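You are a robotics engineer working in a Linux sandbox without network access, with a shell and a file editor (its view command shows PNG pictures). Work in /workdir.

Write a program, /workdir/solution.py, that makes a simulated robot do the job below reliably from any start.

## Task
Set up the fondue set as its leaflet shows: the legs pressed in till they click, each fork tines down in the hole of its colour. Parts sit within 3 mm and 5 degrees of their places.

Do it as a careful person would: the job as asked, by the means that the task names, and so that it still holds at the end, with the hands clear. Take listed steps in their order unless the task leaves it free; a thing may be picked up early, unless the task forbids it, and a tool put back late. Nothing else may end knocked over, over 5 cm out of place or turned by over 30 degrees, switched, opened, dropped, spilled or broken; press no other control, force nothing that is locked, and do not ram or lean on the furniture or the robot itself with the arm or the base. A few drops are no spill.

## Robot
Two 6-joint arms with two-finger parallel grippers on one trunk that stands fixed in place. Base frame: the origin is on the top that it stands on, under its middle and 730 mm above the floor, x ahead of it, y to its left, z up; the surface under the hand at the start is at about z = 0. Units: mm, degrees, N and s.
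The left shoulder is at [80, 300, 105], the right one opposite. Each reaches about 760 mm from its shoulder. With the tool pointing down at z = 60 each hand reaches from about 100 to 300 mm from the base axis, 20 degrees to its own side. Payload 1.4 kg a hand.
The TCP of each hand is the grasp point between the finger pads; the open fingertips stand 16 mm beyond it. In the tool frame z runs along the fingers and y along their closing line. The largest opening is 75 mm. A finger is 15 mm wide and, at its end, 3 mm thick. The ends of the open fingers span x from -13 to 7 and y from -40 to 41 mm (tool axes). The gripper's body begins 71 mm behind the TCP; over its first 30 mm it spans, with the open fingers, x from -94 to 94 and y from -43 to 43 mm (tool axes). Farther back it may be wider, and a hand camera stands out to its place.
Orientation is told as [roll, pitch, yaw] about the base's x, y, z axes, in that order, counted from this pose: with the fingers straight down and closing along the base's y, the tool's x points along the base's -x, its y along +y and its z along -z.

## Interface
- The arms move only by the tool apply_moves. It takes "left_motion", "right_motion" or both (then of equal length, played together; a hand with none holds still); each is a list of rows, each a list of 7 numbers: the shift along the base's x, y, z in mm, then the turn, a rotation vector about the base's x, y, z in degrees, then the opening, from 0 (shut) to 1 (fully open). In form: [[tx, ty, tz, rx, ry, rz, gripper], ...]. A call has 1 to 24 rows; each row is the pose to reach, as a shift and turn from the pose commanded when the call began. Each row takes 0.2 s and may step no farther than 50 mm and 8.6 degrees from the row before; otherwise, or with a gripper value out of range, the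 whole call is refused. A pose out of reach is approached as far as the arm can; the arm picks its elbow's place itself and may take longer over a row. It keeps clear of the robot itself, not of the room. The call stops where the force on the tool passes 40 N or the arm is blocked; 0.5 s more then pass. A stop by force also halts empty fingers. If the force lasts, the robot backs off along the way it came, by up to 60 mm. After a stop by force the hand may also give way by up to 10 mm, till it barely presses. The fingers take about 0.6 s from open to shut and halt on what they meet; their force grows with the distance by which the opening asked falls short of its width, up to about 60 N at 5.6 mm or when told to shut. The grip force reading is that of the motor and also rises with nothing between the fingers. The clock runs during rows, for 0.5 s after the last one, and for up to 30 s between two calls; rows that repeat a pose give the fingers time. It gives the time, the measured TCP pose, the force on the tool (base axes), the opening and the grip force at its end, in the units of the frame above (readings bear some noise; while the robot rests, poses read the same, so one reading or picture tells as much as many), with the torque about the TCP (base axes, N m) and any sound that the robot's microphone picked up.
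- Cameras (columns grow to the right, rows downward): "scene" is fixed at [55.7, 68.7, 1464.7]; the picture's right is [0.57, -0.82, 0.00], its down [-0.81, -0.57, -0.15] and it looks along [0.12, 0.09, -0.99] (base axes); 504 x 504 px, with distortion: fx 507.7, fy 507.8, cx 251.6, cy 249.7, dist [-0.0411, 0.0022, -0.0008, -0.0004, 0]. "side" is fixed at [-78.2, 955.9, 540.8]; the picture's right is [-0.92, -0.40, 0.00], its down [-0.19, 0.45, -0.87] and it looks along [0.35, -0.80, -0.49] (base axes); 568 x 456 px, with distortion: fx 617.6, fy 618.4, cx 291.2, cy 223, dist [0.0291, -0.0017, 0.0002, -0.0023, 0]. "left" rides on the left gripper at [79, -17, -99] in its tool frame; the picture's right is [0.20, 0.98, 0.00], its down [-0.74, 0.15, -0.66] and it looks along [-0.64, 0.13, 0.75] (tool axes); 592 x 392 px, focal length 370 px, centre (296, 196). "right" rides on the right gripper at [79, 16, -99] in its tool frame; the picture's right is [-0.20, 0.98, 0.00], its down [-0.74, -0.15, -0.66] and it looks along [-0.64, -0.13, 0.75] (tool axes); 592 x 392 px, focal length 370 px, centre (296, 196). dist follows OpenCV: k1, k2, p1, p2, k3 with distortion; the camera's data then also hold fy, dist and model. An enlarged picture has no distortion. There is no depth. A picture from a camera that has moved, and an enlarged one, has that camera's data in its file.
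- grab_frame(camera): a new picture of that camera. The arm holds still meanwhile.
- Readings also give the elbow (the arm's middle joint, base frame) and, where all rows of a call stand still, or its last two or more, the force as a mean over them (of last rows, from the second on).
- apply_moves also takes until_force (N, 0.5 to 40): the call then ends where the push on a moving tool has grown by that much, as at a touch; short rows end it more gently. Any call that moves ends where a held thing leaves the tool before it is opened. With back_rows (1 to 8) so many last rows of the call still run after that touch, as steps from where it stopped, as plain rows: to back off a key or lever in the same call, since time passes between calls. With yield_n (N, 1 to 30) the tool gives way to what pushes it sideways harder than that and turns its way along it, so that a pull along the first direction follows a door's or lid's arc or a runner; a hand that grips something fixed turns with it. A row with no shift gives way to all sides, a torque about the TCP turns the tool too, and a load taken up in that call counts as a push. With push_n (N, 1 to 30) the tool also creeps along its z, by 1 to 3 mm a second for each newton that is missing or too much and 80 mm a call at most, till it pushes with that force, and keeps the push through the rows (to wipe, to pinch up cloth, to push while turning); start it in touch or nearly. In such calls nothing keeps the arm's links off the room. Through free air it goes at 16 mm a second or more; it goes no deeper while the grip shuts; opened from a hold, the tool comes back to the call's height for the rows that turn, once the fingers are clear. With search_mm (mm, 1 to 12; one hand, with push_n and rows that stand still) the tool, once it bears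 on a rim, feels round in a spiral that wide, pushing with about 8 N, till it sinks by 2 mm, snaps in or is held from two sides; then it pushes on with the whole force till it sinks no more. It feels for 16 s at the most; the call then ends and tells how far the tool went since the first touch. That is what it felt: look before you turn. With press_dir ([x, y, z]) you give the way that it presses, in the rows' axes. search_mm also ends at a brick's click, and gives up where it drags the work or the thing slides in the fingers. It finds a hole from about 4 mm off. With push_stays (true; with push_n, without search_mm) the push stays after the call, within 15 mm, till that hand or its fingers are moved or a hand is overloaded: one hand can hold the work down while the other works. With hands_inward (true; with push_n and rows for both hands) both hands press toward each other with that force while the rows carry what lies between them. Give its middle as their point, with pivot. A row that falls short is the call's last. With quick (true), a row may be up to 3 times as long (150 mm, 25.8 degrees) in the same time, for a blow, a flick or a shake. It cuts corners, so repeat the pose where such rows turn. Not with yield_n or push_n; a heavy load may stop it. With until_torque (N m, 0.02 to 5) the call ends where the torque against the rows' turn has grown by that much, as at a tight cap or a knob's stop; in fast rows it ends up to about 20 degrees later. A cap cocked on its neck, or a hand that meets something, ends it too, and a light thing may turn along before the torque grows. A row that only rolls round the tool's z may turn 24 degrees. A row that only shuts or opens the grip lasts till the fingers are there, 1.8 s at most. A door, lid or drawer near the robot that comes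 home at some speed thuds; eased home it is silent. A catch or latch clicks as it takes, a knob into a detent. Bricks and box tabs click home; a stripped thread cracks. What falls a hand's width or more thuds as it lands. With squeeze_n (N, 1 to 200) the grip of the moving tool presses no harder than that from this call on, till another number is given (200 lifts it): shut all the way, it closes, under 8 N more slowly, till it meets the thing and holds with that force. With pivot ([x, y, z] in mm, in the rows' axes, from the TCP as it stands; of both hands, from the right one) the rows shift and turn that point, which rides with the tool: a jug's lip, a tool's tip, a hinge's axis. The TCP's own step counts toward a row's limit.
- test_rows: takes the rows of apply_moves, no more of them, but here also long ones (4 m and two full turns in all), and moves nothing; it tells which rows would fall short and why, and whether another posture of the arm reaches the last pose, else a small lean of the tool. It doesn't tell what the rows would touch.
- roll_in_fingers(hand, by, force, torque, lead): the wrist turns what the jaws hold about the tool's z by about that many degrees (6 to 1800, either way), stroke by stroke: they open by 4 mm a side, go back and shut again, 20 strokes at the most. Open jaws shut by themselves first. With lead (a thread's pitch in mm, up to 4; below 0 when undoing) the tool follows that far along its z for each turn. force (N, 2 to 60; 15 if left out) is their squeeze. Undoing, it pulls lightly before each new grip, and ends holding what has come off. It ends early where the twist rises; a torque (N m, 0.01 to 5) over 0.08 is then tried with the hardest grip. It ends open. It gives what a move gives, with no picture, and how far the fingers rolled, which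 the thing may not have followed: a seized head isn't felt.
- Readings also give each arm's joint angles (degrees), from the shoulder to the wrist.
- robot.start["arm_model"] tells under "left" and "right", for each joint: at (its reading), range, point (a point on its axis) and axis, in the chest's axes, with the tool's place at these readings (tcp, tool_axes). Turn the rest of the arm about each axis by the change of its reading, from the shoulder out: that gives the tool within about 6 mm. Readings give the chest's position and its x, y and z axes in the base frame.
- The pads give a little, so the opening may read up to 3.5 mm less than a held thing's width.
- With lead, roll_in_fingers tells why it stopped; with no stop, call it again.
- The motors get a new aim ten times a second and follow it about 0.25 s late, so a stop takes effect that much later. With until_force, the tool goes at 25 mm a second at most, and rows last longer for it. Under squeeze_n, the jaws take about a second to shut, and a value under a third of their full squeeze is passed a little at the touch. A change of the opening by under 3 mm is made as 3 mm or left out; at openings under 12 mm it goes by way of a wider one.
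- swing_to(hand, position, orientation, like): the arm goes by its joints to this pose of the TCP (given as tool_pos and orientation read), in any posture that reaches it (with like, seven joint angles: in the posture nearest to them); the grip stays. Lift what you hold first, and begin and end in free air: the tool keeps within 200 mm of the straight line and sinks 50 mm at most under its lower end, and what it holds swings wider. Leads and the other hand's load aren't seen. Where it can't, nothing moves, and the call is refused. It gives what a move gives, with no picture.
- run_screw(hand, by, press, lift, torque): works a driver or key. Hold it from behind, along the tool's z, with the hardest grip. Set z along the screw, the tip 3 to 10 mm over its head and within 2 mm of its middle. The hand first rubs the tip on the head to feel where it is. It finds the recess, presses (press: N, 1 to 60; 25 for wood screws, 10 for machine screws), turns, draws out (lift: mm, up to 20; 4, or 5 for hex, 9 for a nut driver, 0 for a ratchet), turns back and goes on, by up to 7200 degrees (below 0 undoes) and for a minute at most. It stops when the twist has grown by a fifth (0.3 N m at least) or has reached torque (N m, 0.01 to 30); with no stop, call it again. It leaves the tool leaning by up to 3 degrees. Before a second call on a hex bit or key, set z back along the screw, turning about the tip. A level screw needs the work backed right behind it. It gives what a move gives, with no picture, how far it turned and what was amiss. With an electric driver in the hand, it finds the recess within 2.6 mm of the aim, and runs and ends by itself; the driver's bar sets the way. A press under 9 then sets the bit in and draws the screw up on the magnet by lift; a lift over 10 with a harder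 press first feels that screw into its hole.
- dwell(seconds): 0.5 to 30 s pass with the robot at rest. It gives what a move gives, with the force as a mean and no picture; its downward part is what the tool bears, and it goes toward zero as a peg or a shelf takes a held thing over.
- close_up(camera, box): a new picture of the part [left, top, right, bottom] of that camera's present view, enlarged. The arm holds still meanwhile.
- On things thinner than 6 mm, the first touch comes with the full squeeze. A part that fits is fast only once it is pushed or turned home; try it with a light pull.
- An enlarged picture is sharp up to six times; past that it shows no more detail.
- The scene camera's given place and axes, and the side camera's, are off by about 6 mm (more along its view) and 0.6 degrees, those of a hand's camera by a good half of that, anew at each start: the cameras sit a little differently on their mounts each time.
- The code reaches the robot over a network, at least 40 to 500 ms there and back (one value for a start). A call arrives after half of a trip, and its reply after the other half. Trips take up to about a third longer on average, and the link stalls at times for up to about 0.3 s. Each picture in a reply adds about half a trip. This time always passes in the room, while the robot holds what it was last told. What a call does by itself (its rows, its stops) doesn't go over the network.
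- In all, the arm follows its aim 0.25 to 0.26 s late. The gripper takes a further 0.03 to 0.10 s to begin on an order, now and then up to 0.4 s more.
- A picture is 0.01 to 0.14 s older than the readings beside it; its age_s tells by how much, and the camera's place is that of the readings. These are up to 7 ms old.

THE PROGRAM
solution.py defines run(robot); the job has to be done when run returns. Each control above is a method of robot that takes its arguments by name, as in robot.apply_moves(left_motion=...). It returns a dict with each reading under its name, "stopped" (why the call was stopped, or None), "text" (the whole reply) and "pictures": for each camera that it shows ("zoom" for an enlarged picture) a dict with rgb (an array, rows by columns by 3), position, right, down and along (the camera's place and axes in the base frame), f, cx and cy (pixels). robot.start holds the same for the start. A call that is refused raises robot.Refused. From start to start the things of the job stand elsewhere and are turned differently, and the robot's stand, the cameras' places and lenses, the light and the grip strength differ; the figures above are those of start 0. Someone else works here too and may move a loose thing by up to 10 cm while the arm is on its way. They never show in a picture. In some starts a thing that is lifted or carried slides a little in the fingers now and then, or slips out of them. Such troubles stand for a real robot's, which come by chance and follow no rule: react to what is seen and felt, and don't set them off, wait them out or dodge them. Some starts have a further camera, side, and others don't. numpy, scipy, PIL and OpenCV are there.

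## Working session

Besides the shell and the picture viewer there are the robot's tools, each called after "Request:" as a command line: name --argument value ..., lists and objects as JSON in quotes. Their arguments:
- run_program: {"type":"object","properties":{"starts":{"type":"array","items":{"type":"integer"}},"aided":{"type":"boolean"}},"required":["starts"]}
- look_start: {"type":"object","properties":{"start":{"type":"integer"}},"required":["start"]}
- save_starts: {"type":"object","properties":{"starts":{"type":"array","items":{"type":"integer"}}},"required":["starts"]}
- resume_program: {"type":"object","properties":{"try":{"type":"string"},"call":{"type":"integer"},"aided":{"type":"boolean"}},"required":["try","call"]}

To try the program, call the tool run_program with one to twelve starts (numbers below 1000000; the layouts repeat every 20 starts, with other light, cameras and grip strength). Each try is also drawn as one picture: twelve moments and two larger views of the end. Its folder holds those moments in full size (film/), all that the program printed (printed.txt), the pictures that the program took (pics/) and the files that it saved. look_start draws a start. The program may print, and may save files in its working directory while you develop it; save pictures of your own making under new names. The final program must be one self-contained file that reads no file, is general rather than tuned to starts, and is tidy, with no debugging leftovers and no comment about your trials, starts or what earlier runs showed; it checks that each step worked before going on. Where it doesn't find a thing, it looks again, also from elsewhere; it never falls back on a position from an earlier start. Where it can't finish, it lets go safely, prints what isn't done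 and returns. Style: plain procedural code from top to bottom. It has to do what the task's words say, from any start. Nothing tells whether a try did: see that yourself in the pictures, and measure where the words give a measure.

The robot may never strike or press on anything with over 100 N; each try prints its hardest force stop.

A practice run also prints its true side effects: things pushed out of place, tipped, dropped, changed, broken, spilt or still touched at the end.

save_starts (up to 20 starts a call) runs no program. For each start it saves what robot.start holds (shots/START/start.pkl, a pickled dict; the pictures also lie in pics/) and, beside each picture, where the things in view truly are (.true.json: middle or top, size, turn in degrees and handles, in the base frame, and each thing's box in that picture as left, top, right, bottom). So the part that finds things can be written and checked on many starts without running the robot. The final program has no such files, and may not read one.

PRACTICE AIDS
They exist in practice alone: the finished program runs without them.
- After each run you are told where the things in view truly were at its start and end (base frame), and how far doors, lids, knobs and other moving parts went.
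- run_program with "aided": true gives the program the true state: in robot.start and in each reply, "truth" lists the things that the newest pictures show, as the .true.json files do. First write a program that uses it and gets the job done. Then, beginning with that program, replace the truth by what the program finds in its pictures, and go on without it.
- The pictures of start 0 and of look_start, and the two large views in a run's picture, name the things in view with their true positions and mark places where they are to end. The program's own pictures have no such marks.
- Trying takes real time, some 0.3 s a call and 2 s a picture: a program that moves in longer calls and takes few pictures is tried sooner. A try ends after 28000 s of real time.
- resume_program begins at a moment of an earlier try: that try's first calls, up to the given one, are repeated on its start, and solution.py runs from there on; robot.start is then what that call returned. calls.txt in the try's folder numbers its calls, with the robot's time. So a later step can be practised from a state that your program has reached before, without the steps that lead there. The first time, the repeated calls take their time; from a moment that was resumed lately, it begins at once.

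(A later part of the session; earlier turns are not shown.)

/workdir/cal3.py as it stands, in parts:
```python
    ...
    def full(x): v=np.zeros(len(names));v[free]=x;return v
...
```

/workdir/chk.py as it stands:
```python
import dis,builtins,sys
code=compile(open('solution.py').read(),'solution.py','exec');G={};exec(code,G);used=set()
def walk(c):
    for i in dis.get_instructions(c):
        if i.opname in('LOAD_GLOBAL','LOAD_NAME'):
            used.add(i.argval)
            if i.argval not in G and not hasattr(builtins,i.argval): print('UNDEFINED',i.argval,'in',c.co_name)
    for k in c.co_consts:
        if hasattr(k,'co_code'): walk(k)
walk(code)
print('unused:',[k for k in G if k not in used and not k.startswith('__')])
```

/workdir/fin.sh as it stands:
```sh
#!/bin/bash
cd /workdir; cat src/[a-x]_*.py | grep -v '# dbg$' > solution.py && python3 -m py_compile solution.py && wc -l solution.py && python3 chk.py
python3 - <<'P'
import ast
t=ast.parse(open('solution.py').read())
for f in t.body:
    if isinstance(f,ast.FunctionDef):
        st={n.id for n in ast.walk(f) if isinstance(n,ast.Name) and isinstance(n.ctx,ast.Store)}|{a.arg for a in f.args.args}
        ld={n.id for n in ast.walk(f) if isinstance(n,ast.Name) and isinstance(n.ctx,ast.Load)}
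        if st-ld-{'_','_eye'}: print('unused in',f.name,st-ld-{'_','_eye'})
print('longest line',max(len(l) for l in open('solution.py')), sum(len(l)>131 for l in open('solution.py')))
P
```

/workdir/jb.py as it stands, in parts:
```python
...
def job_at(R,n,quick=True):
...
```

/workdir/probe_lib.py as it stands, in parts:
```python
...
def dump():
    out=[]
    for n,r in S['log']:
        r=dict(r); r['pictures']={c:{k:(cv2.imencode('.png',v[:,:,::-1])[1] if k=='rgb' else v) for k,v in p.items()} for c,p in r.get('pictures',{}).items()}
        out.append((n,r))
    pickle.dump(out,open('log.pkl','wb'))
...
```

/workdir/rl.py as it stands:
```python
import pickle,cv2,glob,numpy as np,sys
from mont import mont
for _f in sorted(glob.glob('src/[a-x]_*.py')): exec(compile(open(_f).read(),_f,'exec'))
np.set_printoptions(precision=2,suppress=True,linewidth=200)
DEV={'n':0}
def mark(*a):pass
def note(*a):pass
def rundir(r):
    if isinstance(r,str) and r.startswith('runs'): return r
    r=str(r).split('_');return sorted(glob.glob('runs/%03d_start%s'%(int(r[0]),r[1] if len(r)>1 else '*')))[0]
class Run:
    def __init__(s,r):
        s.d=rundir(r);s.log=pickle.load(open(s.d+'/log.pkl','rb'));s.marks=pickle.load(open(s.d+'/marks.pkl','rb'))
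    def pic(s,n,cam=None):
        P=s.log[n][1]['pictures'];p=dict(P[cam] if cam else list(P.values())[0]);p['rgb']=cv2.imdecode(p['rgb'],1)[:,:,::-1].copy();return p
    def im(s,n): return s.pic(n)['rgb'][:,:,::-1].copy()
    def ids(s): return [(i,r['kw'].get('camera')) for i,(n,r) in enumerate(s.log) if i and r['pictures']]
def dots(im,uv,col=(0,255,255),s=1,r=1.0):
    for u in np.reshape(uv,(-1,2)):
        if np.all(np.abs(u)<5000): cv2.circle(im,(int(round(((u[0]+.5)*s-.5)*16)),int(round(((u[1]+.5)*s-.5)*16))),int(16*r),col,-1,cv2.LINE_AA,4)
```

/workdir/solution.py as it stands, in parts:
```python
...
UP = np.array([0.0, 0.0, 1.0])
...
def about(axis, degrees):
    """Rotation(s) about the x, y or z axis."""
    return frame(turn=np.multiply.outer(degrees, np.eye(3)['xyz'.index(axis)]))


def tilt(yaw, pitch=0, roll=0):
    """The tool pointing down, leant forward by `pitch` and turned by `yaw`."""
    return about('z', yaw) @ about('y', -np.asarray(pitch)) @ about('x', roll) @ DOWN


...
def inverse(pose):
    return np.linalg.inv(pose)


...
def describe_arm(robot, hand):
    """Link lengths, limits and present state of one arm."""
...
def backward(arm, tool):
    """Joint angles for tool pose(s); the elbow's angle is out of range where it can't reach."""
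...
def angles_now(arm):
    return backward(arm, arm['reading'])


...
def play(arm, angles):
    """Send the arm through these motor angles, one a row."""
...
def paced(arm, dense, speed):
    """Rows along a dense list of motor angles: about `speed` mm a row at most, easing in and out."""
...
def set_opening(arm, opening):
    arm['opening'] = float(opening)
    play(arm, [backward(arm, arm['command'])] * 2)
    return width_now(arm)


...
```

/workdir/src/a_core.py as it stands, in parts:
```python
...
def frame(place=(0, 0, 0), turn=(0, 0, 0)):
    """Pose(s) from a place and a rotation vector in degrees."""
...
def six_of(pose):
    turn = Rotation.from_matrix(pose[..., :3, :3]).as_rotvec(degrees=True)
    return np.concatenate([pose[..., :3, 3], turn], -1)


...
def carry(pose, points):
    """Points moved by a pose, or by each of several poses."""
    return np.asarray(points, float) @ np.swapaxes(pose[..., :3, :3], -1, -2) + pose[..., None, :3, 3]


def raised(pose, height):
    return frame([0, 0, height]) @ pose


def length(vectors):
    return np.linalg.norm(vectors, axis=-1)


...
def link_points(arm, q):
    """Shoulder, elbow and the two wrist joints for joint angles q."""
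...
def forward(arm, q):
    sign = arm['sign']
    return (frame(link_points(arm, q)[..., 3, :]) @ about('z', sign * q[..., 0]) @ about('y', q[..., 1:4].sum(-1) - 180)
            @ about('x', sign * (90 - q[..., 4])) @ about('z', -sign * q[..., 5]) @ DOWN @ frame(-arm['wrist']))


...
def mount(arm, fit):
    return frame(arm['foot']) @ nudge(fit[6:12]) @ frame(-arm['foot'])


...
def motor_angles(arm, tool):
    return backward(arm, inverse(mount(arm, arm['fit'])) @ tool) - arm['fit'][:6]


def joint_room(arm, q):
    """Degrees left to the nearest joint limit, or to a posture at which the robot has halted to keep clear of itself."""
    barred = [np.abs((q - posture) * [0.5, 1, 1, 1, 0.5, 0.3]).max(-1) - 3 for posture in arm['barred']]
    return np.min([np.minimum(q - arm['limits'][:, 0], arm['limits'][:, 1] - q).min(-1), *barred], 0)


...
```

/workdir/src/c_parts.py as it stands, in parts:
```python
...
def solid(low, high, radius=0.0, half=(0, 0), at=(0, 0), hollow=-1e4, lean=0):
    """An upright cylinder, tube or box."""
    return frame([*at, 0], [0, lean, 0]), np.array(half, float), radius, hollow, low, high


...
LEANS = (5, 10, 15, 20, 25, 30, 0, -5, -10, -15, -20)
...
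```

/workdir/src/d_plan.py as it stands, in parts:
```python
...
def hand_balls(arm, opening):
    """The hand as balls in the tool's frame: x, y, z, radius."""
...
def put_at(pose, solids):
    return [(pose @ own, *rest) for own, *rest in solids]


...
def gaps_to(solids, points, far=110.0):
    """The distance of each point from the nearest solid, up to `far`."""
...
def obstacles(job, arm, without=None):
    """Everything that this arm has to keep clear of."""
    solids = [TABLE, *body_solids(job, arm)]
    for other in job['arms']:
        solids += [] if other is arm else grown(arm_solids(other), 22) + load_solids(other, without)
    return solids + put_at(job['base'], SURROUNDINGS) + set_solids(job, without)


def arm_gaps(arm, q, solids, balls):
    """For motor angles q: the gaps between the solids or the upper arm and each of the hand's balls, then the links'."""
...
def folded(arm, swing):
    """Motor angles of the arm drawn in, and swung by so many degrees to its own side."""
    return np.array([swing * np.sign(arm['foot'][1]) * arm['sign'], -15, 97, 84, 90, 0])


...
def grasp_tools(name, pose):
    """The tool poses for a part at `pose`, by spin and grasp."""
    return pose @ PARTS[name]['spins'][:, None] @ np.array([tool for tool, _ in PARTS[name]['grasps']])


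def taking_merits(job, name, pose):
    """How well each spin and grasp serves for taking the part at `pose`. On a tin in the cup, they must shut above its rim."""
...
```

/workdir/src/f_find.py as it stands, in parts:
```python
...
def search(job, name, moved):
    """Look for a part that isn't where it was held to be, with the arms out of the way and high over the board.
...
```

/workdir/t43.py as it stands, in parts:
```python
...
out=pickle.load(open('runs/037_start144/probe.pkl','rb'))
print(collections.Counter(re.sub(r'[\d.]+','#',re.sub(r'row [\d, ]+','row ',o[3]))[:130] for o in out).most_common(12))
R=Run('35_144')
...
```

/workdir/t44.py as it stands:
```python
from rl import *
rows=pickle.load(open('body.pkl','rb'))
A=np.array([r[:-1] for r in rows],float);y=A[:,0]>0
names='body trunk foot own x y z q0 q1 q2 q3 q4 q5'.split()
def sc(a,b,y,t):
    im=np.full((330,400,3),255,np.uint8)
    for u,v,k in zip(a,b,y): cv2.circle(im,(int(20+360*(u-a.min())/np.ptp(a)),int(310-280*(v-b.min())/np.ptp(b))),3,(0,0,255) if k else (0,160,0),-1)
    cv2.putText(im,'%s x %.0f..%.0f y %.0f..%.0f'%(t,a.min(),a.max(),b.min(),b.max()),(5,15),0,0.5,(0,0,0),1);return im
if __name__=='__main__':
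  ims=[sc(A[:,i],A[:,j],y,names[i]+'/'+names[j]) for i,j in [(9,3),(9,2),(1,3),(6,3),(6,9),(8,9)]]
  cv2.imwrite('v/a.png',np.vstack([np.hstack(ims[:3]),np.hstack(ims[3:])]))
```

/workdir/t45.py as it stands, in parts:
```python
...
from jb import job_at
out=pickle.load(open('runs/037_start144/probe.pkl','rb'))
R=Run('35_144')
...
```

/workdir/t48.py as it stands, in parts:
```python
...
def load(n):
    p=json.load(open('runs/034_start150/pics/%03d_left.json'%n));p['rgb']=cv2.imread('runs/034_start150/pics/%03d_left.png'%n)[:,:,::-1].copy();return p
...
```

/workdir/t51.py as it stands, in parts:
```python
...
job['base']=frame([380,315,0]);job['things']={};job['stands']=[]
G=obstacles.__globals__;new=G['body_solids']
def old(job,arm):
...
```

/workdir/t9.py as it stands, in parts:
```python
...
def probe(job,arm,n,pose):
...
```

Request:
run_program --starts '[154,161,164,170]' --aided true

```text
start 154: the program ran to its end; ended at 668 s after 393 calls; force stops 0; side effects: none; picture: runs/038_start154/film.png
truly, at the start (base frame, mm): burner cup middle [270.0, 285.0, 24.0], turned -90.0 degrees; fuel tin middle [298.0, 201.0, 25.0], turned -153.0 degrees; burner lid middle [192.0, 117.0, 22.0], turned -98.0 degrees; pot ring middle [475.0, -55.0, 16.0], turned -90.0 degrees; fondue pot middle [378.0, 439.0, 41.0], turned -165.0 degrees; fondue fork middle [311.0, -69.0, 27.0], turned -90.0 degrees; fondue fork middle [311.0, 15.0, 27.0], turned -90.0 degrees; fondue fork middle [311.0, -111.0, 27.0], turned -90.0 degrees; fondue fork middle [311.0, -27.0, 27.0], turned -90.0 degrees; stand leg middle [235.0, 480.0, 60.0], turned -90.0 degrees; stand leg middle [235.0, 430.0, 60.0], turned -90.0 degrees; stand leg middle [235.0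, 380.0, 60.0], turned -90.0 degrees; teal t-shirt middle [388.0, -261.0, 32.0], its own corners (two of the hem, then the upper outer ends) [[309.0, -265.0, 1.0], [381.0, -257.0, 1.0], [437.0, -359.0, 1.0], [333.0, -184.0, 1.0]], the middle of its top edge [472.0, -283.0, 5.0], 20% lying open; lid middle [665.0, -230.0, 167.0], turned -90.0 degrees; lid middle [665.0, -380.0, 167.0], turned -90.0 degrees; red napkin middle [365.0, 698.0, 17.0], its own corners [[344.0, 802.0, 1.0], [272.0, 685.0, 5.0], [356.0, 554.0, 26.0], [467.0, 754.0, 1.0]], 35% lying open
truly, at the end (base frame, mm): burner cup middle [430.0, 216.0, 42.0], turned -105.0 degrees; fuel tin middle [430.0, 215.0, 47.0], turned -65.0 degrees; burner lid middle [431.0, 216.0, 64.0], turned -55.0 degrees; pot ring middle [475.0, -55.0, 16.0], turned -90.0 degrees; fondue pot middle [378.0, 439.0, 41.0], turned -165.0 degrees; fondue fork middle [311.0, -69.0, 27.0], turned -90.0 degrees; fondue fork middle [311.0, 15.0, 27.0], turned -90.0 degrees; fondue fork middle [311.0, -111.0, 27.0], turned -90.0 degrees; fondue fork middle [311.0, -27.0, 27.0], turned -90.0 degrees; stand leg middle [235.0, 480.0, 60.0], turned -90.0 degrees; stand leg middle [235.0, 430.0, 60.0], turned -90.0 degrees; stand leg middle [235.0, 380.0, 60.0], turned -90.0 degrees; teal t-shirt middle [388.0, -261.0, 32.0], its own corners (two of the hem, then the upper outer ends) [[309.0, -265.0, 1.0], [381.0, -257.0, 1.0], [437.0, -359.0, 1.0], [333.0, -184.0, 1.0]], the middle of its top edge [472.0, -283.0, 5.0], 20% lying open; grey work board middle [370.0, 190.0, 16.0], turned -90.0 degrees; fondue base middle [434.0, 190.0, 45.0], turned -90.0 degrees; lid middle [665.0, -230.0, 167.0], turned -90.0 degrees
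HOOK put cup [ 51. 153.] 87; ok cup 175 335.8; HOOK put tin [-14. 180.] 199; tin: the arm was stopped on its way
ok tin 352 596.7; HOOK failed the arm was stopped on its way
ok lid 392 660.0; Stopped: dev stop. Not done: leg 1, leg 2, leg 3, ring, pot, red fork, yellow fork, green fork, blue fork.

start 161: the program ran to its end; ended at 343 s after 159 calls; force stops 0; side effects: none; picture: runs/038_start161/film.png
truly, at the start (base frame, mm): burner cup middle [293.0, -94.0, 24.0], turned 178.0 degrees; fuel tin middle [148.0, -270.0, 15.0], turned -175.0 degrees; burner lid middle [157.0, -349.0, 15.0], turned -95.0 degrees; pot ring middle [475.0, -405.0, 16.0], turned -90.0 degrees; fondue pot middle [400.0, 86.0, 41.0], turned 17.0 degrees; fondue fork middle [311.0, -419.0, 27.0], turned -90.0 degrees; fondue fork middle [311.0, -335.0, 27.0], turned -90.0 degrees; fondue fork middle [311.0, -461.0, 27.0], turned -90.0 degrees; fondue fork middle [311.0, -377.0, 27.0], turned -90.0 degrees; stand leg middle [235.0, 130.0, 60.0], turned -90.0 degrees; stand leg middle [235.0, 80.0, 60.0], turned -90.0 degrees; stand leg middle [235.0, 30.0, 60.0], turned -90.0 degrees; red napkin middle [365.0, 348.0, 17.0], its own corners [[344.0, 452.0, 1.0], [272.0, 335.0, 5.0], [356.0, 204.0, 26.0], [467.0, 404.0, 1.0]], 35% lying open; fondue base middle [434.0, -160.0, 45.0], turned -90.0 degrees; grey work board middle [370.0, -160.0, 16.0], turned -90.0 degrees; fondue set leaflet middle [649.0, -201.0, 133.0], turned -90.0 degrees
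truly, at the end (base frame, mm): burner cup middle [429.0, -135.0, 42.0], turned 159.0 degrees; fuel tin middle [148.0, -270.0, 15.0], turned -175.0 degrees; burner lid middle [157.0, -349.0, 15.0], turned -95.0 degrees; pot ring middle [475.0, -405.0, 16.0], turned -90.0 degrees; fondue pot middle [400.0, 86.0, 41.0], turned 18.0 degrees; fondue fork middle [311.0, -419.0, 27.0], turned -90.0 degrees; fondue fork middle [311.0, -335.0, 27.0], turned -90.0 degrees; fondue fork middle [311.0, -461.0, 27.0], turned -90.0 degrees; fondue fork middle [311.0, -377.0, 27.0], turned -90.0 degrees; stand leg middle [235.0, 130.0, 60.0], turned -90.0 degrees; stand leg middle [235.0, 80.0, 60.0], turned -90.0 degrees; stand leg middle [235.0, 30.0, 60.0], turned -90.0 degrees; red napkin middle [365.0, 348.0, 17.0], its own corners [[344.0, 452.0, 1.0], [272.0, 335.0, 5.0], [356.0, 204.0, 26.0], [467.0, 404.0, 1.0]], 35% lying open; grey work board middle [370.0, -160.0, 16.0], turned -90.0 degrees; fondue base middle [434.0, -160.0, 45.0], turned -90.0 degrees; teal t-shirt middle [388.0, -611.0, 32.0], its own corners (two of the hem, then the upper outer ends) [[309.0, -615.0, 1.0], [381.0, -607.0, 1.0], [437.0, -709.0, 1.0], [333.0, -534.0, 1.0]], the middle of its top edge [472.0, -633.0, 5.0], 20% lying open
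HOOK put cup [  54. -100.] 90; ok cup 153 329.3; Traceback (most recent call last):
  File "solution.py", line 1804, in run
    _run(Spy(robot))
    ~~~~^^^^^^^^^^^^
  File "solution.py", line 1758, in run
    set_in(job, name)
    ~~~~~~^^^^^^^^^^^
  File "solution.py", line 1831, in set_in
    take(job, name, choose_grasp(job, name, [pose]))
    ~~~~^^^^^^^^^^^^^^^^^^^^^^^^^^^^^^^^^^^^^^^^^^^^
  File "solution.py", line 1508, in take
    close_in(job, name, grasp)
    ~~~~~~~~^^^^^^^^^^^^^^^^^^
  File "solution.py", line 1486, in close_in
    travel(job, arm, above(arm, first @ grasp, heights[0]))
                                ~~~~~~^~~~~~~
ValueError: matmul: Input operand 1 does not have enough dimensions (has 0, gufunc core with signature (n?,k),(k,m?)->(n?,m?) requires 1)

start 164: the program ran to its end; ended at 753 s after 418 calls; force stops 0; side effects: none; picture: runs/038_start164/film.png
truly, at the start (base frame, mm): burner cup middle [213.0, 187.0, 24.0], turned 11.0 degrees; fuel tin middle [92.0, 120.0, 15.0], turned -127.0 degrees; burner lid middle [244.0, 304.0, 25.0], turned 79.0 degrees; pot ring middle [425.0, 45.0, 16.0], turned -90.0 degrees; fondue pot middle [306.0, 531.0, 41.0], turned 58.0 degrees; fondue fork middle [261.0, 31.0, 27.0], turned -90.0 degrees; fondue fork middle [261.0, 115.0, 27.0], turned -90.0 degrees; fondue fork middle [261.0, -11.0, 27.0], turned -90.0 degrees; fondue fork middle [261.0, 73.0, 27.0], turned -90.0 degrees; stand leg middle [185.0, 580.0, 60.0], turned -90.0 degrees; stand leg middle [185.0, 530.0, 60.0], turned -90.0 degrees; stand leg middle [185.0, 480.0, 60.0], turned -90.0 degrees; fondue base middle [384.0, 290.0, 45.0], turned -90.0 degrees; grey work board middle [320.0,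 290.0, 16.0], turned -90.0 degrees; teal t-shirt middle [338.0, -161.0, 32.0], its own corners (two of the hem, then the upper outer ends) [[259.0, -165.0, 1.0], [331.0, -157.0, 1.0], [387.0, -259.0, 1.0], [283.0, -84.0, 1.0]], the middle of its top edge [422.0, -183.0, 5.0], 20% lying open; fondue set leaflet middle [595.0, 290.0, 133.0], turned -90.0 degrees
truly, at the end (base frame, mm): burner cup middle [380.0, 315.0, 42.0], turned 28.0 degrees; fuel tin middle [380.0, 316.0, 47.0], turned 60.0 degrees; burner lid middle [380.0, 316.0, 64.0], turned -60.0 degrees; pot ring middle [425.0, 45.0, 16.0], turned -90.0 degrees; fondue pot middle [306.0, 531.0, 41.0], turned 58.0 degrees; fondue fork middle [261.0, 31.0, 27.0], turned -90.0 degrees; fondue fork middle [261.0, 115.0, 27.0], turned -90.0 degrees; fondue fork middle [261.0, -11.0, 27.0], turned -90.0 degrees; fondue fork middle [261.0, 73.0, 27.0], turned -90.0 degrees; stand leg middle [185.0, 580.0, 60.0], turned -90.0 degrees; stand leg middle [185.0, 530.0, 60.0], turned -90.0 degrees; stand leg middle [185.0, 480.0, 60.0], turned -90.0 degrees; grey work board middle [320.0, 290.0, 16.0], turned -90.0 degrees; fondue base middle [384.0, 290.0, 45.0], turned -90.0 degrees; teal t-shirt middle [338.0, -161.0, 32.0], its own corners (two of the hem, then the upper outer ends) [[259.0, -165.0, 1.0], [331.0, -157.0, 1.0], [387.0, -259.0, 1.0], [283.0, -84.0, 1.0]], the middle of its top edge [422.0, -183.0, 5.0], 20% lying open; fondue set leaflet middle [595.0, 290.0, 133.0], turned -90.0 degrees
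HOOK failed the arm was stopped on its way
ok cup 120 271.3; HOOK put tin [  9. 129.] 144; tin: the arm was stopped on its way
tin: the arm was stopped on its way
ok tin 317 573.1; HOOK put lid [34. 78.] 341; ok lid 417 749.1; Stopped: dev stop. Not done: leg 1, leg 2, leg 3, ring, pot, red fork, yellow fork, green fork, blue fork.

start 170: the program ran to its end; ended at 879 s after 400 calls; force stops 0; side effects: none; picture: runs/038_start170/film.png
truly, at the start (base frame, mm): burner cup middle [125.0, 181.0, 14.0], turned 30.0 degrees; fuel tin middle [233.0, 321.0, 25.0], turned -175.0 degrees; burner lid middle [216.0, 187.0, 25.0], turned -23.0 degrees; pot ring middle [425.0, 45.0, 16.0], turned -90.0 degrees; fondue pot middle [395.0, 545.0, 41.0], turned 167.0 degrees; fondue fork middle [261.0, 31.0, 27.0], turned -90.0 degrees; fondue fork middle [261.0, 115.0, 27.0], turned -90.0 degrees; fondue fork middle [261.0, -11.0, 27.0], turned -90.0 degrees; fondue fork middle [261.0, 73.0, 27.0], turned -90.0 degrees; stand leg middle [185.0, 580.0, 60.0], turned -90.0 degrees; stand leg middle [185.0, 530.0, 60.0], turned -90.0 degrees; stand leg middle [185.0, 480.0, 60.0], turned -90.0 degrees; fondue base middle [384.0, 290.0, 45.0], turned -90.0 degrees; grey work board middle [320.0, 290.0, 16.0], turned -90.0 degrees; teal t-shirt middle [338.0, -161.0, 32.0], its own corners (two of the hem, then the upper outer ends) [[259.0, -165.0, 1.0], [331.0, -157.0, 1.0], [387.0, -259.0, 1.0], [283.0, -84.0, 1.0]], the middle of its top edge [422.0, -183.0, 5.0], 20% lying open; fondue set leaflet middle [598.0, 275.0, 133.0], turned -90.0 degrees
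truly, at the end (base frame, mm): burner cup middle [380.0, 314.0, 42.0], turned 136.0 degrees; fuel tin middle [380.0, 316.0, 47.0], turned 168.0 degrees; burner lid middle [380.0, 315.0, 64.0], turned 15.0 degrees; pot ring middle [425.0, 45.0, 16.0], turned -90.0 degrees; fondue pot middle [395.0, 545.0, 41.0], turned 167.0 degrees; fondue fork middle [261.0, 31.0, 27.0], turned -90.0 degrees; fondue fork middle [261.0, 115.0, 27.0], turned -90.0 degrees; fondue fork middle [261.0, -11.0, 27.0], turned -90.0 degrees; fondue fork middle [261.0, 73.0, 27.0], turned -90.0 degrees; stand leg middle [185.0, 580.0, 60.0], turned -90.0 degrees; stand leg middle [185.0, 530.0, 60.0], turned -90.0 degrees; stand leg middle [185.0, 480.0, 60.0], turned -90.0 degrees; grey work board middle [320.0, 290.0, 16.0], turned -90.0 degrees; fondue base middle [384.0, 290.0, 45.0], turned -90.0 degrees; teal t-shirt middle [338.0, -161.0, 32.0], its own corners (two of the hem, then the upper outer ends) [[259.0, -165.0, 1.0], [331.0, -157.0, 1.0], [387.0, -259.0, 1.0], [283.0, -84.0, 1.0]], the middle of its top edge [422.0, -183.0, 5.0], 20% lying open; fondue set leaflet middle [598.0, 275.0, 133.0], turned -90.0 degrees
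HOOK put cup [ 69. 106.] 111; ok cup 200 478.9; HOOK put tin [ 51. 153.] 224; ok tin 306 684.9; HOOK put lid [ 77. 148.] 331; ok lid 399 871.2; Stopped: dev stop. Not done: leg 1, leg 2, leg 3, ring, pot, red fork, yellow fork, green fork, blue fork.
```

```bash
cd /workdir && for r in 154 164 170 161; do echo == $r; grep -E "out of reach|FAILED|in place\? (tin|cup|lid) \[ ?-?[0-9]\.|grasp (tin|cup|lid)" runs/038_start$r/notes.txt | sed -E 's/ lag .*(left|right) hand out of reach, approached as far as the arm can//; s/ +/ /g' | cut -c1-170; done
```

```text
== 154
[69] grasp cup [1, 0] 0.99 0.97
[144] grasp cup [30, 0] 0.96 1.00
[175] in place? cup [-1.05 -0.04 -1.68] [ 1.01 0.28 -0. ]
[181] grasp tin [33, 0] 0.99 0.95
[232] grasp tin [28, 0] 0.95 1.00
[239] play left 6 435.50 at [-14.27 179.21 72.03]: row 1 (row 1: the arm would meet the robot's body; short by 3.0 mm and 0.0 degrees)
[239] FAILED tin the arm was stopped on its way
[246] grasp tin [21, 0] 0.90 1.00
[279] in place? tin [0.3 0.68 0.13] [ 0.41 0.1 -0. ]
[279] grasp tin [21, 12] 0.86 0.87
[310] in place? tin [-0.83 2.13 0.26] [ 0.24 0.09 -0. ]
[310] grasp tin [21, 12] 0.90 0.87
[352] in place? tin [-0.22 -0.29 0.23] [ 0.2 -0.27 0. ]
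[358] grasp lid [27, 0] 0.96 1.00
[373] play left 10 632.70 at [ 94.74 142.18 45.24]: row 8 (row 8: the arm would meet the robot's body; short by 5.0 mm and 0.0 degrees)
[392] in place? lid [ 0.52 0.69 -0.44] [ 0.08 -0.08 0. ]
== 164
[79] grasp cup [34, 4] 0.96 0.94
[91] play left 24 222.50 at [16.13 90.85 75.32]: row 21 (row 21: the arm would meet the robot's body; short by 7.0 mm and 1.0 degrees)
[120] in place? cup [ 0.59 -0.16 0.68] [-0.61 -1.07 -0.01]
[126] grasp tin [28, 0] 1.00 0.95
[178] grasp tin [26, 0] 0.99 0.99
[185] play left 6 378.90 at [ 9.21 129.51 43.84]: row 6 (row 6: the arm would meet the robot's body; short by 5.0 mm and 0.0 degrees)
[185] FAILED tin the arm was stopped on its way
[192] grasp tin [32, 0] 0.85 0.99
[200] play left 6 404.80 at [ 10.07 128.65 62.02]: row 2 (row 2: the arm would meet the robot's body; short by 4.0 mm and 0.0 degrees)
[200] FAILED tin the arm was stopped on its way
[208] grasp tin [19, 0] 0.85 0.99
[242] in place? tin [-0.52 1.07 0.09] [ 0.2 -0.09 0. ]
[242] grasp tin [18, 12] 0.92 0.99
[273] in place? tin [ 0.6 -0. 0.13] [ 0.23 -0.08 0. ]
[279] in place? cup [ 0.52 -0.1 0.73] [-0.98 -0.66 -0.01]
[285] in place? tin [0.69 0.03 0.03] [ 0.29 -0.11 0. ]
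[285] grasp tin [15, 12] 0.75 0.99
[317] in place? tin [0.37 0.66 0.17] [-0.11 -0.29 -0. ]
[323] grasp lid [33, 0] 0.99 0.88
[376] grasp lid [33, 6] 0.79 0.81
[417] in place? lid [ 0.1 0.62 -0.62] [ 0.06 -0.08 0. ]
== 170
[93] grasp cup [32, 0] 0.92 0.90
[159] grasp cup [25, 1] 0.95 1.00
[200] in place? cup [ 0.5 -0.67 0.63] [-0.91 1.68 0.01]
[206] grasp tin [2, 0] 0.96 0.93
[273] grasp tin [28, 6] 0.94 0.99
[306] in place? tin [0.02 0.53 0.14] [-0.12 0.16 0. ]
[313] grasp lid [30, 0] 0.99 0.93
[368] grasp lid [30, 0] 0.93 0.99
[399] in place? lid [ 0.14 0.16 -0.59] [-0.18 0.1 0. ]
== 161
[72] grasp cup [5, 0] 0.99 0.86
[123] grasp cup [3, 0] 0.85 0.99
[153] in place? cup [-2.15 0.28 0.01] [ 0.53 1.73 -0.01]
[159] grasp tin [0, 0] -1.00 0.63
```

```bash
cd /workdir && cat > t52.py <<'P'
from jb import *
import io,contextlib,json,rl
R=Run('38_161')
with contextlib.redirect_stdout(io.StringIO()): job=job_at(R,159)
h=job['arms'][1];h['command']=h['reading']=forward(h,folded(h,0))
G=obstacles.__globals__;new=G['body_solids']
def old(job,arm):
    s=[solid(0,75,48),solid(0,900,28)]
    for o in job['arms']: s+=put_at(mount(o,o['fit'])@frame(o['foot']),[solid(0,135,42),solid(0,6,half=(36,100))])
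    return s
print(job['things']['tin'][:3,3],job['things']['lid'][:3,3],six_of(mount(job['arms'][0],job['arms'][0]['fit'])@frame(job['arms'][0]['foot'])))
for f in (old,new):
    G['body_solids']=f
    for n in ('tin','lid'):
        m=taking_merits(job,n,job['things'][n]);print(n,m.max(0)[:13].round(2),(m>0).sum())
# all layouts
job['things']={};job['stands']=[]
for a in job['arms']: a.update(fit=np.zeros(18),holds=None);a['command']=a['reading']=forward(a,folded(a,0))
for k in range(20):
    T={}
    for f in glob.glob('shots/%d/pics/*.true.json'%k)+glob.glob('shots/%d/*.true.json'%k):
        d=json.load(open(f));d=d if isinstance(d,list) else d.get('things',d)
        for t in d: T[t['name']]=t
    P={n:np.array(T[m].get('middle')) for n,m in (('cup','burner cup'),('tin','fuel tin'),('lid','burner lid')) if m in T}
    b=np.array(T['fondue base']['middle']);job['base']=frame([b[0]-4,b[1]+25,0]);job['arms'].sort(key=lambda a:length(a['foot']-b))
    line=''
    for n,p in P.items():
        if length((p-job['arms'][0]['foot'])[:2])>190: continue
        pose=frame([p[0],p[1],10*(p[2]>18)]);line+=' %s %s'%(n,p[:2].round())
        for f in (old,new):
            G['body_solids']=f;m=taking_merits(job,n,pose)[:,:11];line+=' %.2f/%d'%(m.max(),(m>0.3).sum())
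    print(k,line)
P
python t52.py
```

```text
Traceback (most recent call last):
  File "/workdir/t52.py", line 11, in <module>
    print(job['things']['tin'][:3,3],job['things']['lid'][:3,3],six_of(mount(job['arms'][0],job['arms'][0]['fit'])@frame(job['arms'][0]['foot'])))
                                     ~~~~~~~~~~~~~^^^^^^^
KeyError: 'lid'
```

```bash
cd /workdir && sed -i "s/,job\['things'\]\['lid'\]\[:3,3\]//; s/for n in ('tin','lid'):/for n in ('tin',):/" t52.py && python t52.py; grep -E "leads" runs/038_start161/notes.txt | cut -c1-150 | head -20
```

```text
[ 135.93 -257.08    3.27] [  69.8  -283.31   -3.24   -0.05   -0.27    0.  ]
tin [-1.   -1.   -1.   -1.   -1.   -1.   -1.   -1.    0.31  0.25  0.28 -1.   -1.  ] 3
tin [-1.   -1.   -1.   -1.   -1.   -1.   -1.   -1.    0.31  0.25  0.28 -1.   -1.  ] 3
[17] leads cup 0.58 0.69[286. -81.  28.]0 0.27[ 250. -435.   28.]0 0.24[ 250. -352.   28.]0
[17] leads tin 0.58 0.27[ 240. -348.   30.]0 0.25[ 247. -381.   30.]0 0.16[233.  38.  30.]0
[17] leads lid 0.58 0.27[289. -82.  25.]0 0.22[ 247. -387.   25.]0 0.22[ 247. -428.   25.]0
[17] leads leg 1 0.58 0.79[229.  43.  62.]0 0.77[229.  93.  62.]0 0.75[229. 144.  62.]0
[17] leads leg 2 0.58 0.77[229.  93.  62.]0 0.75[229. 144.  62.]0 0.52[ 568. -406.   52.]0
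[17] leads leg 3 0.58 0.75[229. 144.  62.]0 0.52[ 568. -406.   52.]0 0.52[ 467. -269.   62.]0
[17] leads ring 0.58 0.77[ 467. -392.   22.]0 0.43[ 456. -394.   22.]0 0.42[ 460. -384.   22.]0
[17] leads pot 0.58 0.88[393.  99.  70.]0 0.19[396.  94.  70.]0 0.10[ 443. -389.   70.]0
[17] leads red fork 0.58 0.63[ 253. -406.   27.]89 0.48[ 262. -407.   27.]89 0.46[ 236. -406.   27.]89
[17] leads yellow fork 0.58 0.56[ 253. -323.   27.]89 0.50[ 230. -323.   27.]89 0.48[ 223. -323.   27.]89
[17] leads green fork 0.58 0.52[ 254. -448.   27.]89 0.44[ 262. -448.   27.]89 0.40[ 253. -364.   27.]89
[17] leads blue fork 0.58 0.70[ 253. -365.   27.]89 0.56[ 260. -365.   27.]89 0.55[ 242. -364.   27.]89
[62] leads tin 0.56 0.16[ 235. -433.   30.]0 0.15[ 311. -519.   20.]0 0.13[ 239. -433.   30.]0
[62] leads lid 0.56 0.93[ 150. -336.   15.]0 0.27[289. -82.  25.]0 0.22[ 247. -387.   25.]0
[62] leads green fork 0.56 0.52[ 254. -448.   27.]89 0.44[ 262. -448.   27.]89 0.40[ 253. -449.   27.]89
[66] leads tin 0.54 0.83[ 141. -255.   20.]0 0.15[ 134. -275.   20.]0 0.15[ 311. -519.   20.]0
[115] leads cup 0.50 0.51[  53. -104.   18.]0 0.32[  52. -106.   18.]0 0.15[  48. -102.   18.]0Traceback (most recent call last):
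  File "/workdir/t52.py", line 25, in <module>
    b=np.array(T['fondue base']['middle']);job['base']=frame([b[0]-4,b[1]+25,0]);job['arms'].sort(key=lambda a:length(a['foot']-b))
               ~~~~~~~~~~~~~~~~^^^^^^^^^^
KeyError: 'middle'
```

```bash
cd /workdir && for d in runs/0[123]*; do [ -f $d/notes.txt ] && grep -E "\] grasp (tin|cup|lid)" $d/notes.txt | awk -v d=$d '{t=$(NF-1); if (t<0.7) print d,$0}'; done | cut -c6-80 | tail -32; cat > t53.py <<'P'
from jb import *
import io,contextlib,json,rl
R=Run('38_161')
with contextlib.redirect_stdout(io.StringIO()): job=job_at(R,159)
h=job['arms'][1];h['command']=h['reading']=forward(h,folded(h,0));arm=job['arms'][0];print(arm['fit'].round(1))
pose=job['things']['tin'];T=grasp_tools('tin',pose)[:,:11];B=hand_balls(arm,60)
for g in range(11):
    line='%4d'%LEANS[g]
    for s in range(0,36,3):
        q=np.stack([motor_angles(arm,raised(T[s,g],z)) for z in (0,15,45)]);room=joint_room(arm,q).min()
        gap=arm_gaps(arm,q,obstacles(job,arm,'tin'),B).min()
        line+='  %3d/%3d'%(room,gap)
    print(line)
P
python t53.py; python -c "
import json,glob
f=glob.glob('shots/1/**/*.true.json',recursive=True)[0];print(open(f).read()[:400])"
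```

```text
026_start117 [248] grasp tin [0, 0] -1.00 1.00
026_start117 [248] grasp tin [0, 0] -1.00 1.00
026_start117 [399] grasp tin [0, 0] -1.00 0.21
026_start117 [399] grasp tin [0, 0] -1.00 1.00
026_start117 [399] grasp tin [0, 0] -1.00 1.00
026_start117 [404] grasp tin [0, 0] -1.00 0.21
026_start117 [404] grasp tin [0, 0] -1.00 1.00
026_start117 [404] grasp tin [0, 0] -1.00 1.00
026_start117 [452] grasp tin [0, 0] -1.00 0.21
026_start117 [452] grasp tin [0, 0] -1.00 1.00
026_start117 [452] grasp tin [0, 0] -1.00 1.00
026_start117 [475] grasp tin [0, 0] -1.00 0.21
026_start117 [475] grasp tin [0, 0] -1.00 1.00
026_start117 [475] grasp tin [0, 0] -1.00 1.00
026_start117 [480] grasp tin [0, 0] -1.00 0.21
026_start117 [480] grasp tin [0, 0] -1.00 1.00
026_start117 [480] grasp tin [0, 0] -1.00 1.00
026_start117 [506] grasp tin [0, 0] -1.00 0.21
026_start117 [506] grasp tin [0, 0] -1.00 1.00
026_start117 [506] grasp tin [0, 0] -1.00 1.00
026_start117 [646] grasp tin [0, 0] -1.00 0.21
026_start117 [646] grasp tin [0, 0] -1.00 1.00
026_start117 [646] grasp tin [0, 0] -1.00 1.00
026_start117 [651] grasp tin [0, 0] -1.00 0.21
026_start117 [651] grasp tin [0, 0] -1.00 1.00
026_start117 [651] grasp tin [0, 0] -1.00 1.00
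026_start117 [657] grasp tin [0, 0] -1.00 0.21
026_start117 [657] grasp tin [0, 0] -1.00 1.00
026_start117 [657] grasp tin [0, 0] -1.00 1.00
029_start121 [127] grasp tin [0, 0] -1.00 0.32
029_start121 [127] grasp tin [35, 8] 0.11 0.99
038_start161 [159] grasp tin [0, 0] -1.00 0.63
[ 0.3  0.2  0.3  4.1  2.8  2.6  9.9 16.5 -3.2 -0.1 -0.3  0.  -0.9 -1.3  2.   0.2 -0.1 -0. ]
   5   13/-10   13/-46   12/-17   10/-31    5/-30    0/-33  -25/-41  -52/-35   -7/-34    2/-32    7/-33   11/-22
  10   13/-17   14/-48   12/-23    9/-35    4/-31    0/-34  -34/-37  -54/-30  -19/-35    1/-31    6/-33   10/-26
  15   13/-23   14/-49   12/-30    8/-36    2/-34  -11/-33  -40/-34  -55/-24  -27/-32    0/-35    4/-34    9/-30
  20   12/-28   14/-52   11/-36    5/-34    0/-37  -21/-33  -45/-37  -56/-17  -33/-33   -8/-33    1/-34    7/-33
  25   11/-33   14/-50    9/-42    2/-33   -5/-34  -28/-35  -48/-31  -56/-11  -37/-27  -16/-34   -1/-33    4/-35
  30    7/-36   11/-46    4/-46   -1/-35  -15/-30  -34/-35  -50/-24  -57/ -7  -41/-24  -23/-33   -4/-32    0/-38
   0   12/ -4   13/-46   12/-22   10/-28    6/-31    1/-36  -11/-39  -48/-38   -1/-34    3/-32    8/-30   11/-17
  -5   12/ -5   12/-42   11/-25   10/-24    7/-32    2/-34   -3/-39  -37/-35    0/-39    4/-37    8/-30   11/-13
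 -10   11/ -6   11/-37   11/-27   10/-20    7/-31    2/-37   -4/-47   -8/-40   -1/-42    4/-35    8/-32   10/-11
 -15   10/ -5   10/-31   10/-26    9/-16    7/-30    2/-38   -5/-40  -13/-51   -1/-42    5/-33    8/-30   10/ -9
 -20   10/ -3   10/-25   10/-25    9/-14    7/-31    2/-35   -5/-44  -12/-57   -1/-40    5/-33    8/-26    9/ -7
{"time_s": 0.0, "things": [{"name": "burner cup", "centre": [293.0, -94.0, 24.0], "size": [52.0, 52.0, 28.0], "yaw": 178.0, "tilt": 0, "foot_top_z": [10.0, 38.0], "box": [290, 295, 318, 319]}, {"name": "fuel tin", "centre": [148.0, -270.0, 15.0], "size": [43.0, 43.0, 30.0], "yaw": -175.0, "tilt": 0, "foot_top_z": [0.0, 30.0], "box": [426, 301, 436, 320]}, {"name": "burner lid", "centre": [157.0, -
```

```bash
cd /workdir && (cat src/[a-d]_*.py | grep -v '# dbg$'; cat <<'P'
import pickle
def run(robot):
    arm = describe_arm(robot, 'left')
    way = [np.linspace(a, b, 25) for a, b in ((angles_now(arm), folded(arm, 0)),)]
    play(arm, paced(arm, np.vstack(way), 45))
    rng = np.random.default_rng(0); out = []
    q0 = backward(arm, arm['command'])
    for opening, count in ((60, 1100), (30, 1600)):
      set_opening(arm, opening); B = hand_balls(arm, opening)
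      while len(out) < count:
        az = rng.uniform(-130, 60); u = about('z', az)[:3, 0]
        p = arm['foot'] + u * rng.uniform(55, 260 if az < -60 else 160) + UP * rng.uniform(15, 120)
        tool = frame(p) @ about('z', az) @ about('y', -rng.uniform(-25, 25)) @ about('x', rng.uniform(-15, 15)) @ tilt(rng.uniform(-120, 120))
        q = backward(arm, tool)
        if joint_room(arm, q) < 3: continue
        solids = [solid(0, 75, 48), solid(0, 900, 28)] + put_at(frame(arm['foot']), [solid(0, 135, 42), solid(0, 50, half=(36, 100))])
        gap = arm_gaps(arm, q[None], solids, B).min()
        if not -25 < gap < 25: continue
        first = np.array([q[0] * 0.5, 10, 110, 70, 90, q[5]])
        poses = forward(arm, np.vstack([np.linspace(q0, first, 6)[1:], np.linspace(first, q, 8)[1:]]))
        rows = np.c_[poses[:, :3, 3] - arm['command'][:3, 3], six_of(poses @ inverse(arm['command']))[:, 3:], np.full(len(poses), opening / 75)]
        try: r = robot.test_rows(left_motion=rows.tolist())['text']
        except robot.Refused as e: r = 'REFUSED ' + str(e)
        out.append((q, tool, gap, r, opening))
    pickle.dump(out, open('probe.pkl', 'wb'))
P
) > solution.py && python3 -m py_compile solution.py
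```

```text
(no output)
```

Request:
run_program --starts '[144]' --aided true

```text
start 144: the program ran to its end; ended at 380 s after 1603 calls; force stops 0; side effects: none; picture: runs/039_start144/film.png
truly, at the start (base frame, mm): burner cup middle [213.0, 187.0, 24.0], turned 11.0 degrees; fuel tin middle [92.0, 120.0, 15.0], turned -127.0 degrees; burner lid middle [244.0, 304.0, 25.0], turned 79.0 degrees; pot ring middle [425.0, 45.0, 16.0], turned -90.0 degrees; fondue pot middle [306.0, 531.0, 41.0], turned 58.0 degrees; fondue fork middle [261.0, 31.0, 27.0], turned -90.0 degrees; fondue fork middle [261.0, 115.0, 27.0], turned -90.0 degrees; fondue fork middle [261.0, -11.0, 27.0], turned -90.0 degrees; fondue fork middle [261.0, 73.0, 27.0], turned -90.0 degrees; stand leg middle [185.0, 580.0, 60.0], turned -90.0 degrees; stand leg middle [185.0, 530.0, 60.0], turned -90.0 degrees; stand leg middle [185.0, 480.0, 60.0], turned -90.0 degrees; fondue base middle [384.0, 290.0, 45.0], turned -90.0 degrees; grey work board middle [320.0, 290.0, 16.0], turned -90.0 degrees; teal t-shirt middle [338.0, -161.0, 32.0], its own corners (two of the hem, then the upper outer ends) [[259.0, -165.0, 1.0], [331.0, -157.0, 1.0], [387.0, -259.0, 1.0], [283.0, -84.0, 1.0]], the middle of its top edge [422.0, -183.0, 5.0], 20% lying open; fondue set leaflet middle [595.0, 290.0, 133.0], turned -90.0 degrees
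truly, at the end (base frame, mm): burner cup middle [213.0, 187.0, 24.0], turned 11.0 degrees; fuel tin middle [92.0, 120.0, 15.0], turned -127.0 degrees; burner lid middle [244.0, 304.0, 25.0], turned 79.0 degrees; pot ring middle [425.0, 45.0, 16.0], turned -90.0 degrees; fondue pot middle [306.0, 531.0, 41.0], turned 58.0 degrees; fondue fork middle [261.0, 31.0, 27.0], turned -90.0 degrees; fondue fork middle [261.0, 115.0, 27.0], turned -90.0 degrees; fondue fork middle [261.0, -11.0, 27.0], turned -90.0 degrees; fondue fork middle [261.0, 73.0, 27.0], turned -90.0 degrees; stand leg middle [185.0, 580.0, 60.0], turned -90.0 degrees; stand leg middle [185.0, 530.0, 60.0], turned -90.0 degrees; stand leg middle [185.0, 480.0, 60.0], turned -90.0 degrees; teal t-shirt middle [338.0, -161.0, 32.0], its own corners (two of the hem, then the upper outer ends) [[259.0, -165.0, 1.0], [331.0, -157.0, 1.0], [387.0, -259.0, 1.0], [283.0, -84.0, 1.0]], the middle of its top edge [422.0, -183.0, 5.0], 20% lying open; grey work board middle [320.0, 290.0, 16.0], turned -90.0 degrees; lid middle [615.0, -280.0, 167.0], turned -90.0 degrees; fondue base middle [384.0, 290.0, 45.0], turned -90.0 degrees
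```

```bash
cd /workdir && ./fin.sh >/dev/null; cat > t54.py <<'P'
from t44 import sc
from rl import *
import re,io,contextlib,collections
from jb import job_at
out=pickle.load(open('runs/039_start144/probe.pkl','rb'))
R=Run('35_144')
with contextlib.redirect_stdout(io.StringIO()): job=job_at(R,105)
arm=dict(job['arms'][0],fit=np.zeros(18))
D=[]
for q,tool,gap,r,op in out:
    if 'every' in r: D.append((0,op,*q))
    else:
        rows=re.search(r'short: row ([\d, ]+)',r)
        if rows and 'body' in r: D.append((int('12' in rows[1].replace(' ','').split(',')),op,*q))
for q,tool,gap,r in pickle.load(open('runs/037_start144/probe.pkl','rb')):
    if 'every' in r or 'body' in r and '7 (' in r: D.append((int('body' in r),60,*q))
D=np.array(D);y=D[:,0]>0;Q=D[:,2:];np.save('guard.npy',D)
if __name__=='__main__':
  print(collections.Counter(re.sub(r'[\d.]+','#',re.sub(r'row [\d, ]+','row ',o[3]))[:90] for o in out).most_common(6),len(D),y.sum())
  G=np.zeros((len(D),4))
  for op in (30,60):
    m=D[:,1]==op;B=hand_balls(arm,op);H=carry(forward(arm,Q[m]),B[:,:3])
    for k,S in enumerate(([solid(0,82,55),solid(0,900,35)],put_at(frame(arm['foot']),[solid(0,135,42)]),put_at(frame(arm['foot']),[solid(0,58,9,(36,100))]))):
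        G[m,k]=(gaps_to(S,H)-B[:,3]).min(1)
    G[m,3]=arm_gaps(arm,Q[m],[],B)[:,:len(B)].min(1)
  N='trunk foot plate own'.split();ims=[];G=np.minimum(G,50)
  for i,j in ((0,2),(1,3),(2,3),(1,2)):
    m=np.delete(G,[i,j],1).min(1)>(8 if (i,j) in((0,2),(1,3)) else -99);m&=(G[:,0]>20)|(i==0);ims.append(sc(G[m,i],G[m,j],y[m],N[i]+'/'+N[j]))
  cv2.imwrite('v/a.png',np.vstack([np.hstack(ims[:2]),np.hstack(ims[2:])]))
  g=G.min(1)
  for lo in range(-30,30,5): m=(g>=lo)&(g<lo+5);print(lo,m.sum(),y[m].mean().round(2))
P
python t54.py
```

```text
[("left hand would fall short: row (row : the arm would meet the robot's body; short by # mm ", 972), ('every row is in reach', 603), ('left hand would fall short: row (row : joint # at its end (# is at the shoulder); short by', 24), ('left hand would fall short: row (row : joint #, # at its end (# is at the shoulder); short', 1)] 1936 1057
-30 54 0.96
-25 165 0.99
-20 175 0.98
-15 182 0.95
-10 190 0.85
-5 209 0.67
0 212 0.51
5 193 0.26
10 196 0.07
15 142 0.08
20 121 0.0
25 42 0.05
```

View /workdir/v/a.png

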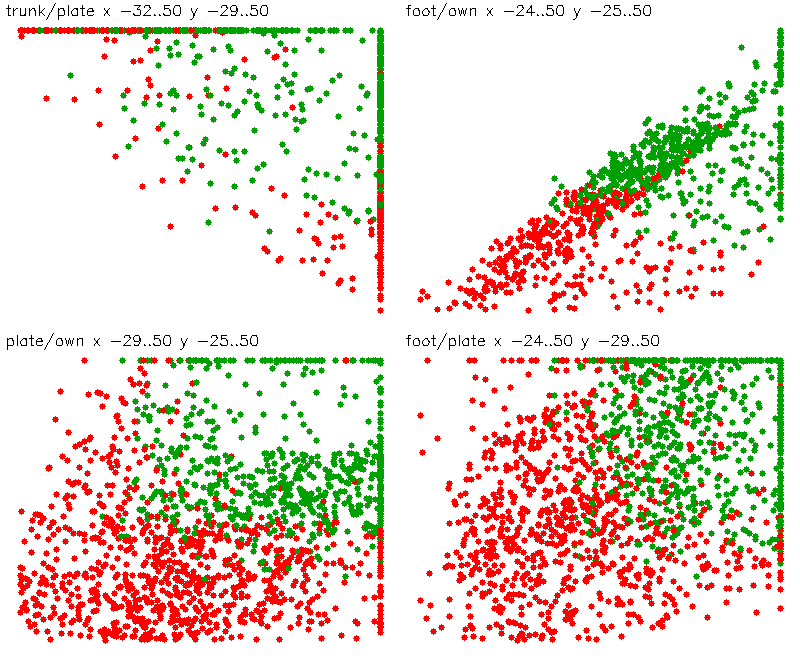

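```bash
cd /workdir && cat > t55.py <<'P'
from t54 import *
from scipy.optimize import minimize
S=[]
for op in (30,60):
    m=D[:,1]==op;B=hand_balls(arm,op);H=carry(forward(arm,Q[m]),B[:,:3]);own=arm_gaps(arm,Q[m],[],B)[:,:len(B)]
    J=link_points(arm,Q[m]);u,r=J[:,1:2]-J[:,:1],H-J[:,:1];s=np.clip((r*u).sum(-1)/(u**2).sum(-1),0,1)
    S.append((H,B,(length(r-s[...,None]*u)-B[:,3]).min(1),y[m]))
def gaps(p):
    sol=[solid(0,p[0],p[1]),solid(0,900,p[2])]+put_at(frame(arm['foot']),[solid(0,p[3],p[4]),solid(0,p[5],p[6],(p[7],p[8]))])
    return np.concatenate([np.minimum((gaps_to(sol,H,60.)-B[:,3]).min(1),o-p[9]) for H,B,o,_ in S])
Y=np.concatenate([s[3] for s in S])
def loss(p):
    g=gaps(p);return np.logaddexp(0,np.where(Y,1,-1)*np.clip(g,-15,15)/3).mean()
p=np.array([82,55,35,135,42,58,9,36,100,38.]);best=loss(p);print(best)
for step in (8,4,2):
  for it in range(2):
    for k in range(10):
        for d in (step,-step):
            while True:
                t=p.copy();t[k]+=d
                if t[k]<0:break
                l=loss(t)
                if l<best-2e-4: best,p=l,t
                else: break
  print(best,p)
g=gaps(p)
for lo in range(-20,25,5): m=(g>=lo)&(g<lo+5);print(lo,m.sum(),Y[m].mean().round(2))
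P
time python t55.py
```

```text
0.3779986563450168
0.35939705040400893 [ 74.  63.  27. 151.  42.  66.   9.  28. 100.  38.]
0.3312568798822062 [ 70.  63.  27. 135.  46.  62.  13.  28. 100.  42.]
0.3310481493219539 [ 70.  63.  27. 135.  46.  62.  11.  28. 100.  42.]
-20 166 0.98
-15 178 0.93
-10 190 0.85
-5 201 0.66
0 210 0.38
5 199 0.11
10 176 0.09
15 147 0.05
20 78 0.09
real	0m42.857s
user	0m48.304s
sys	0m0.576s
```

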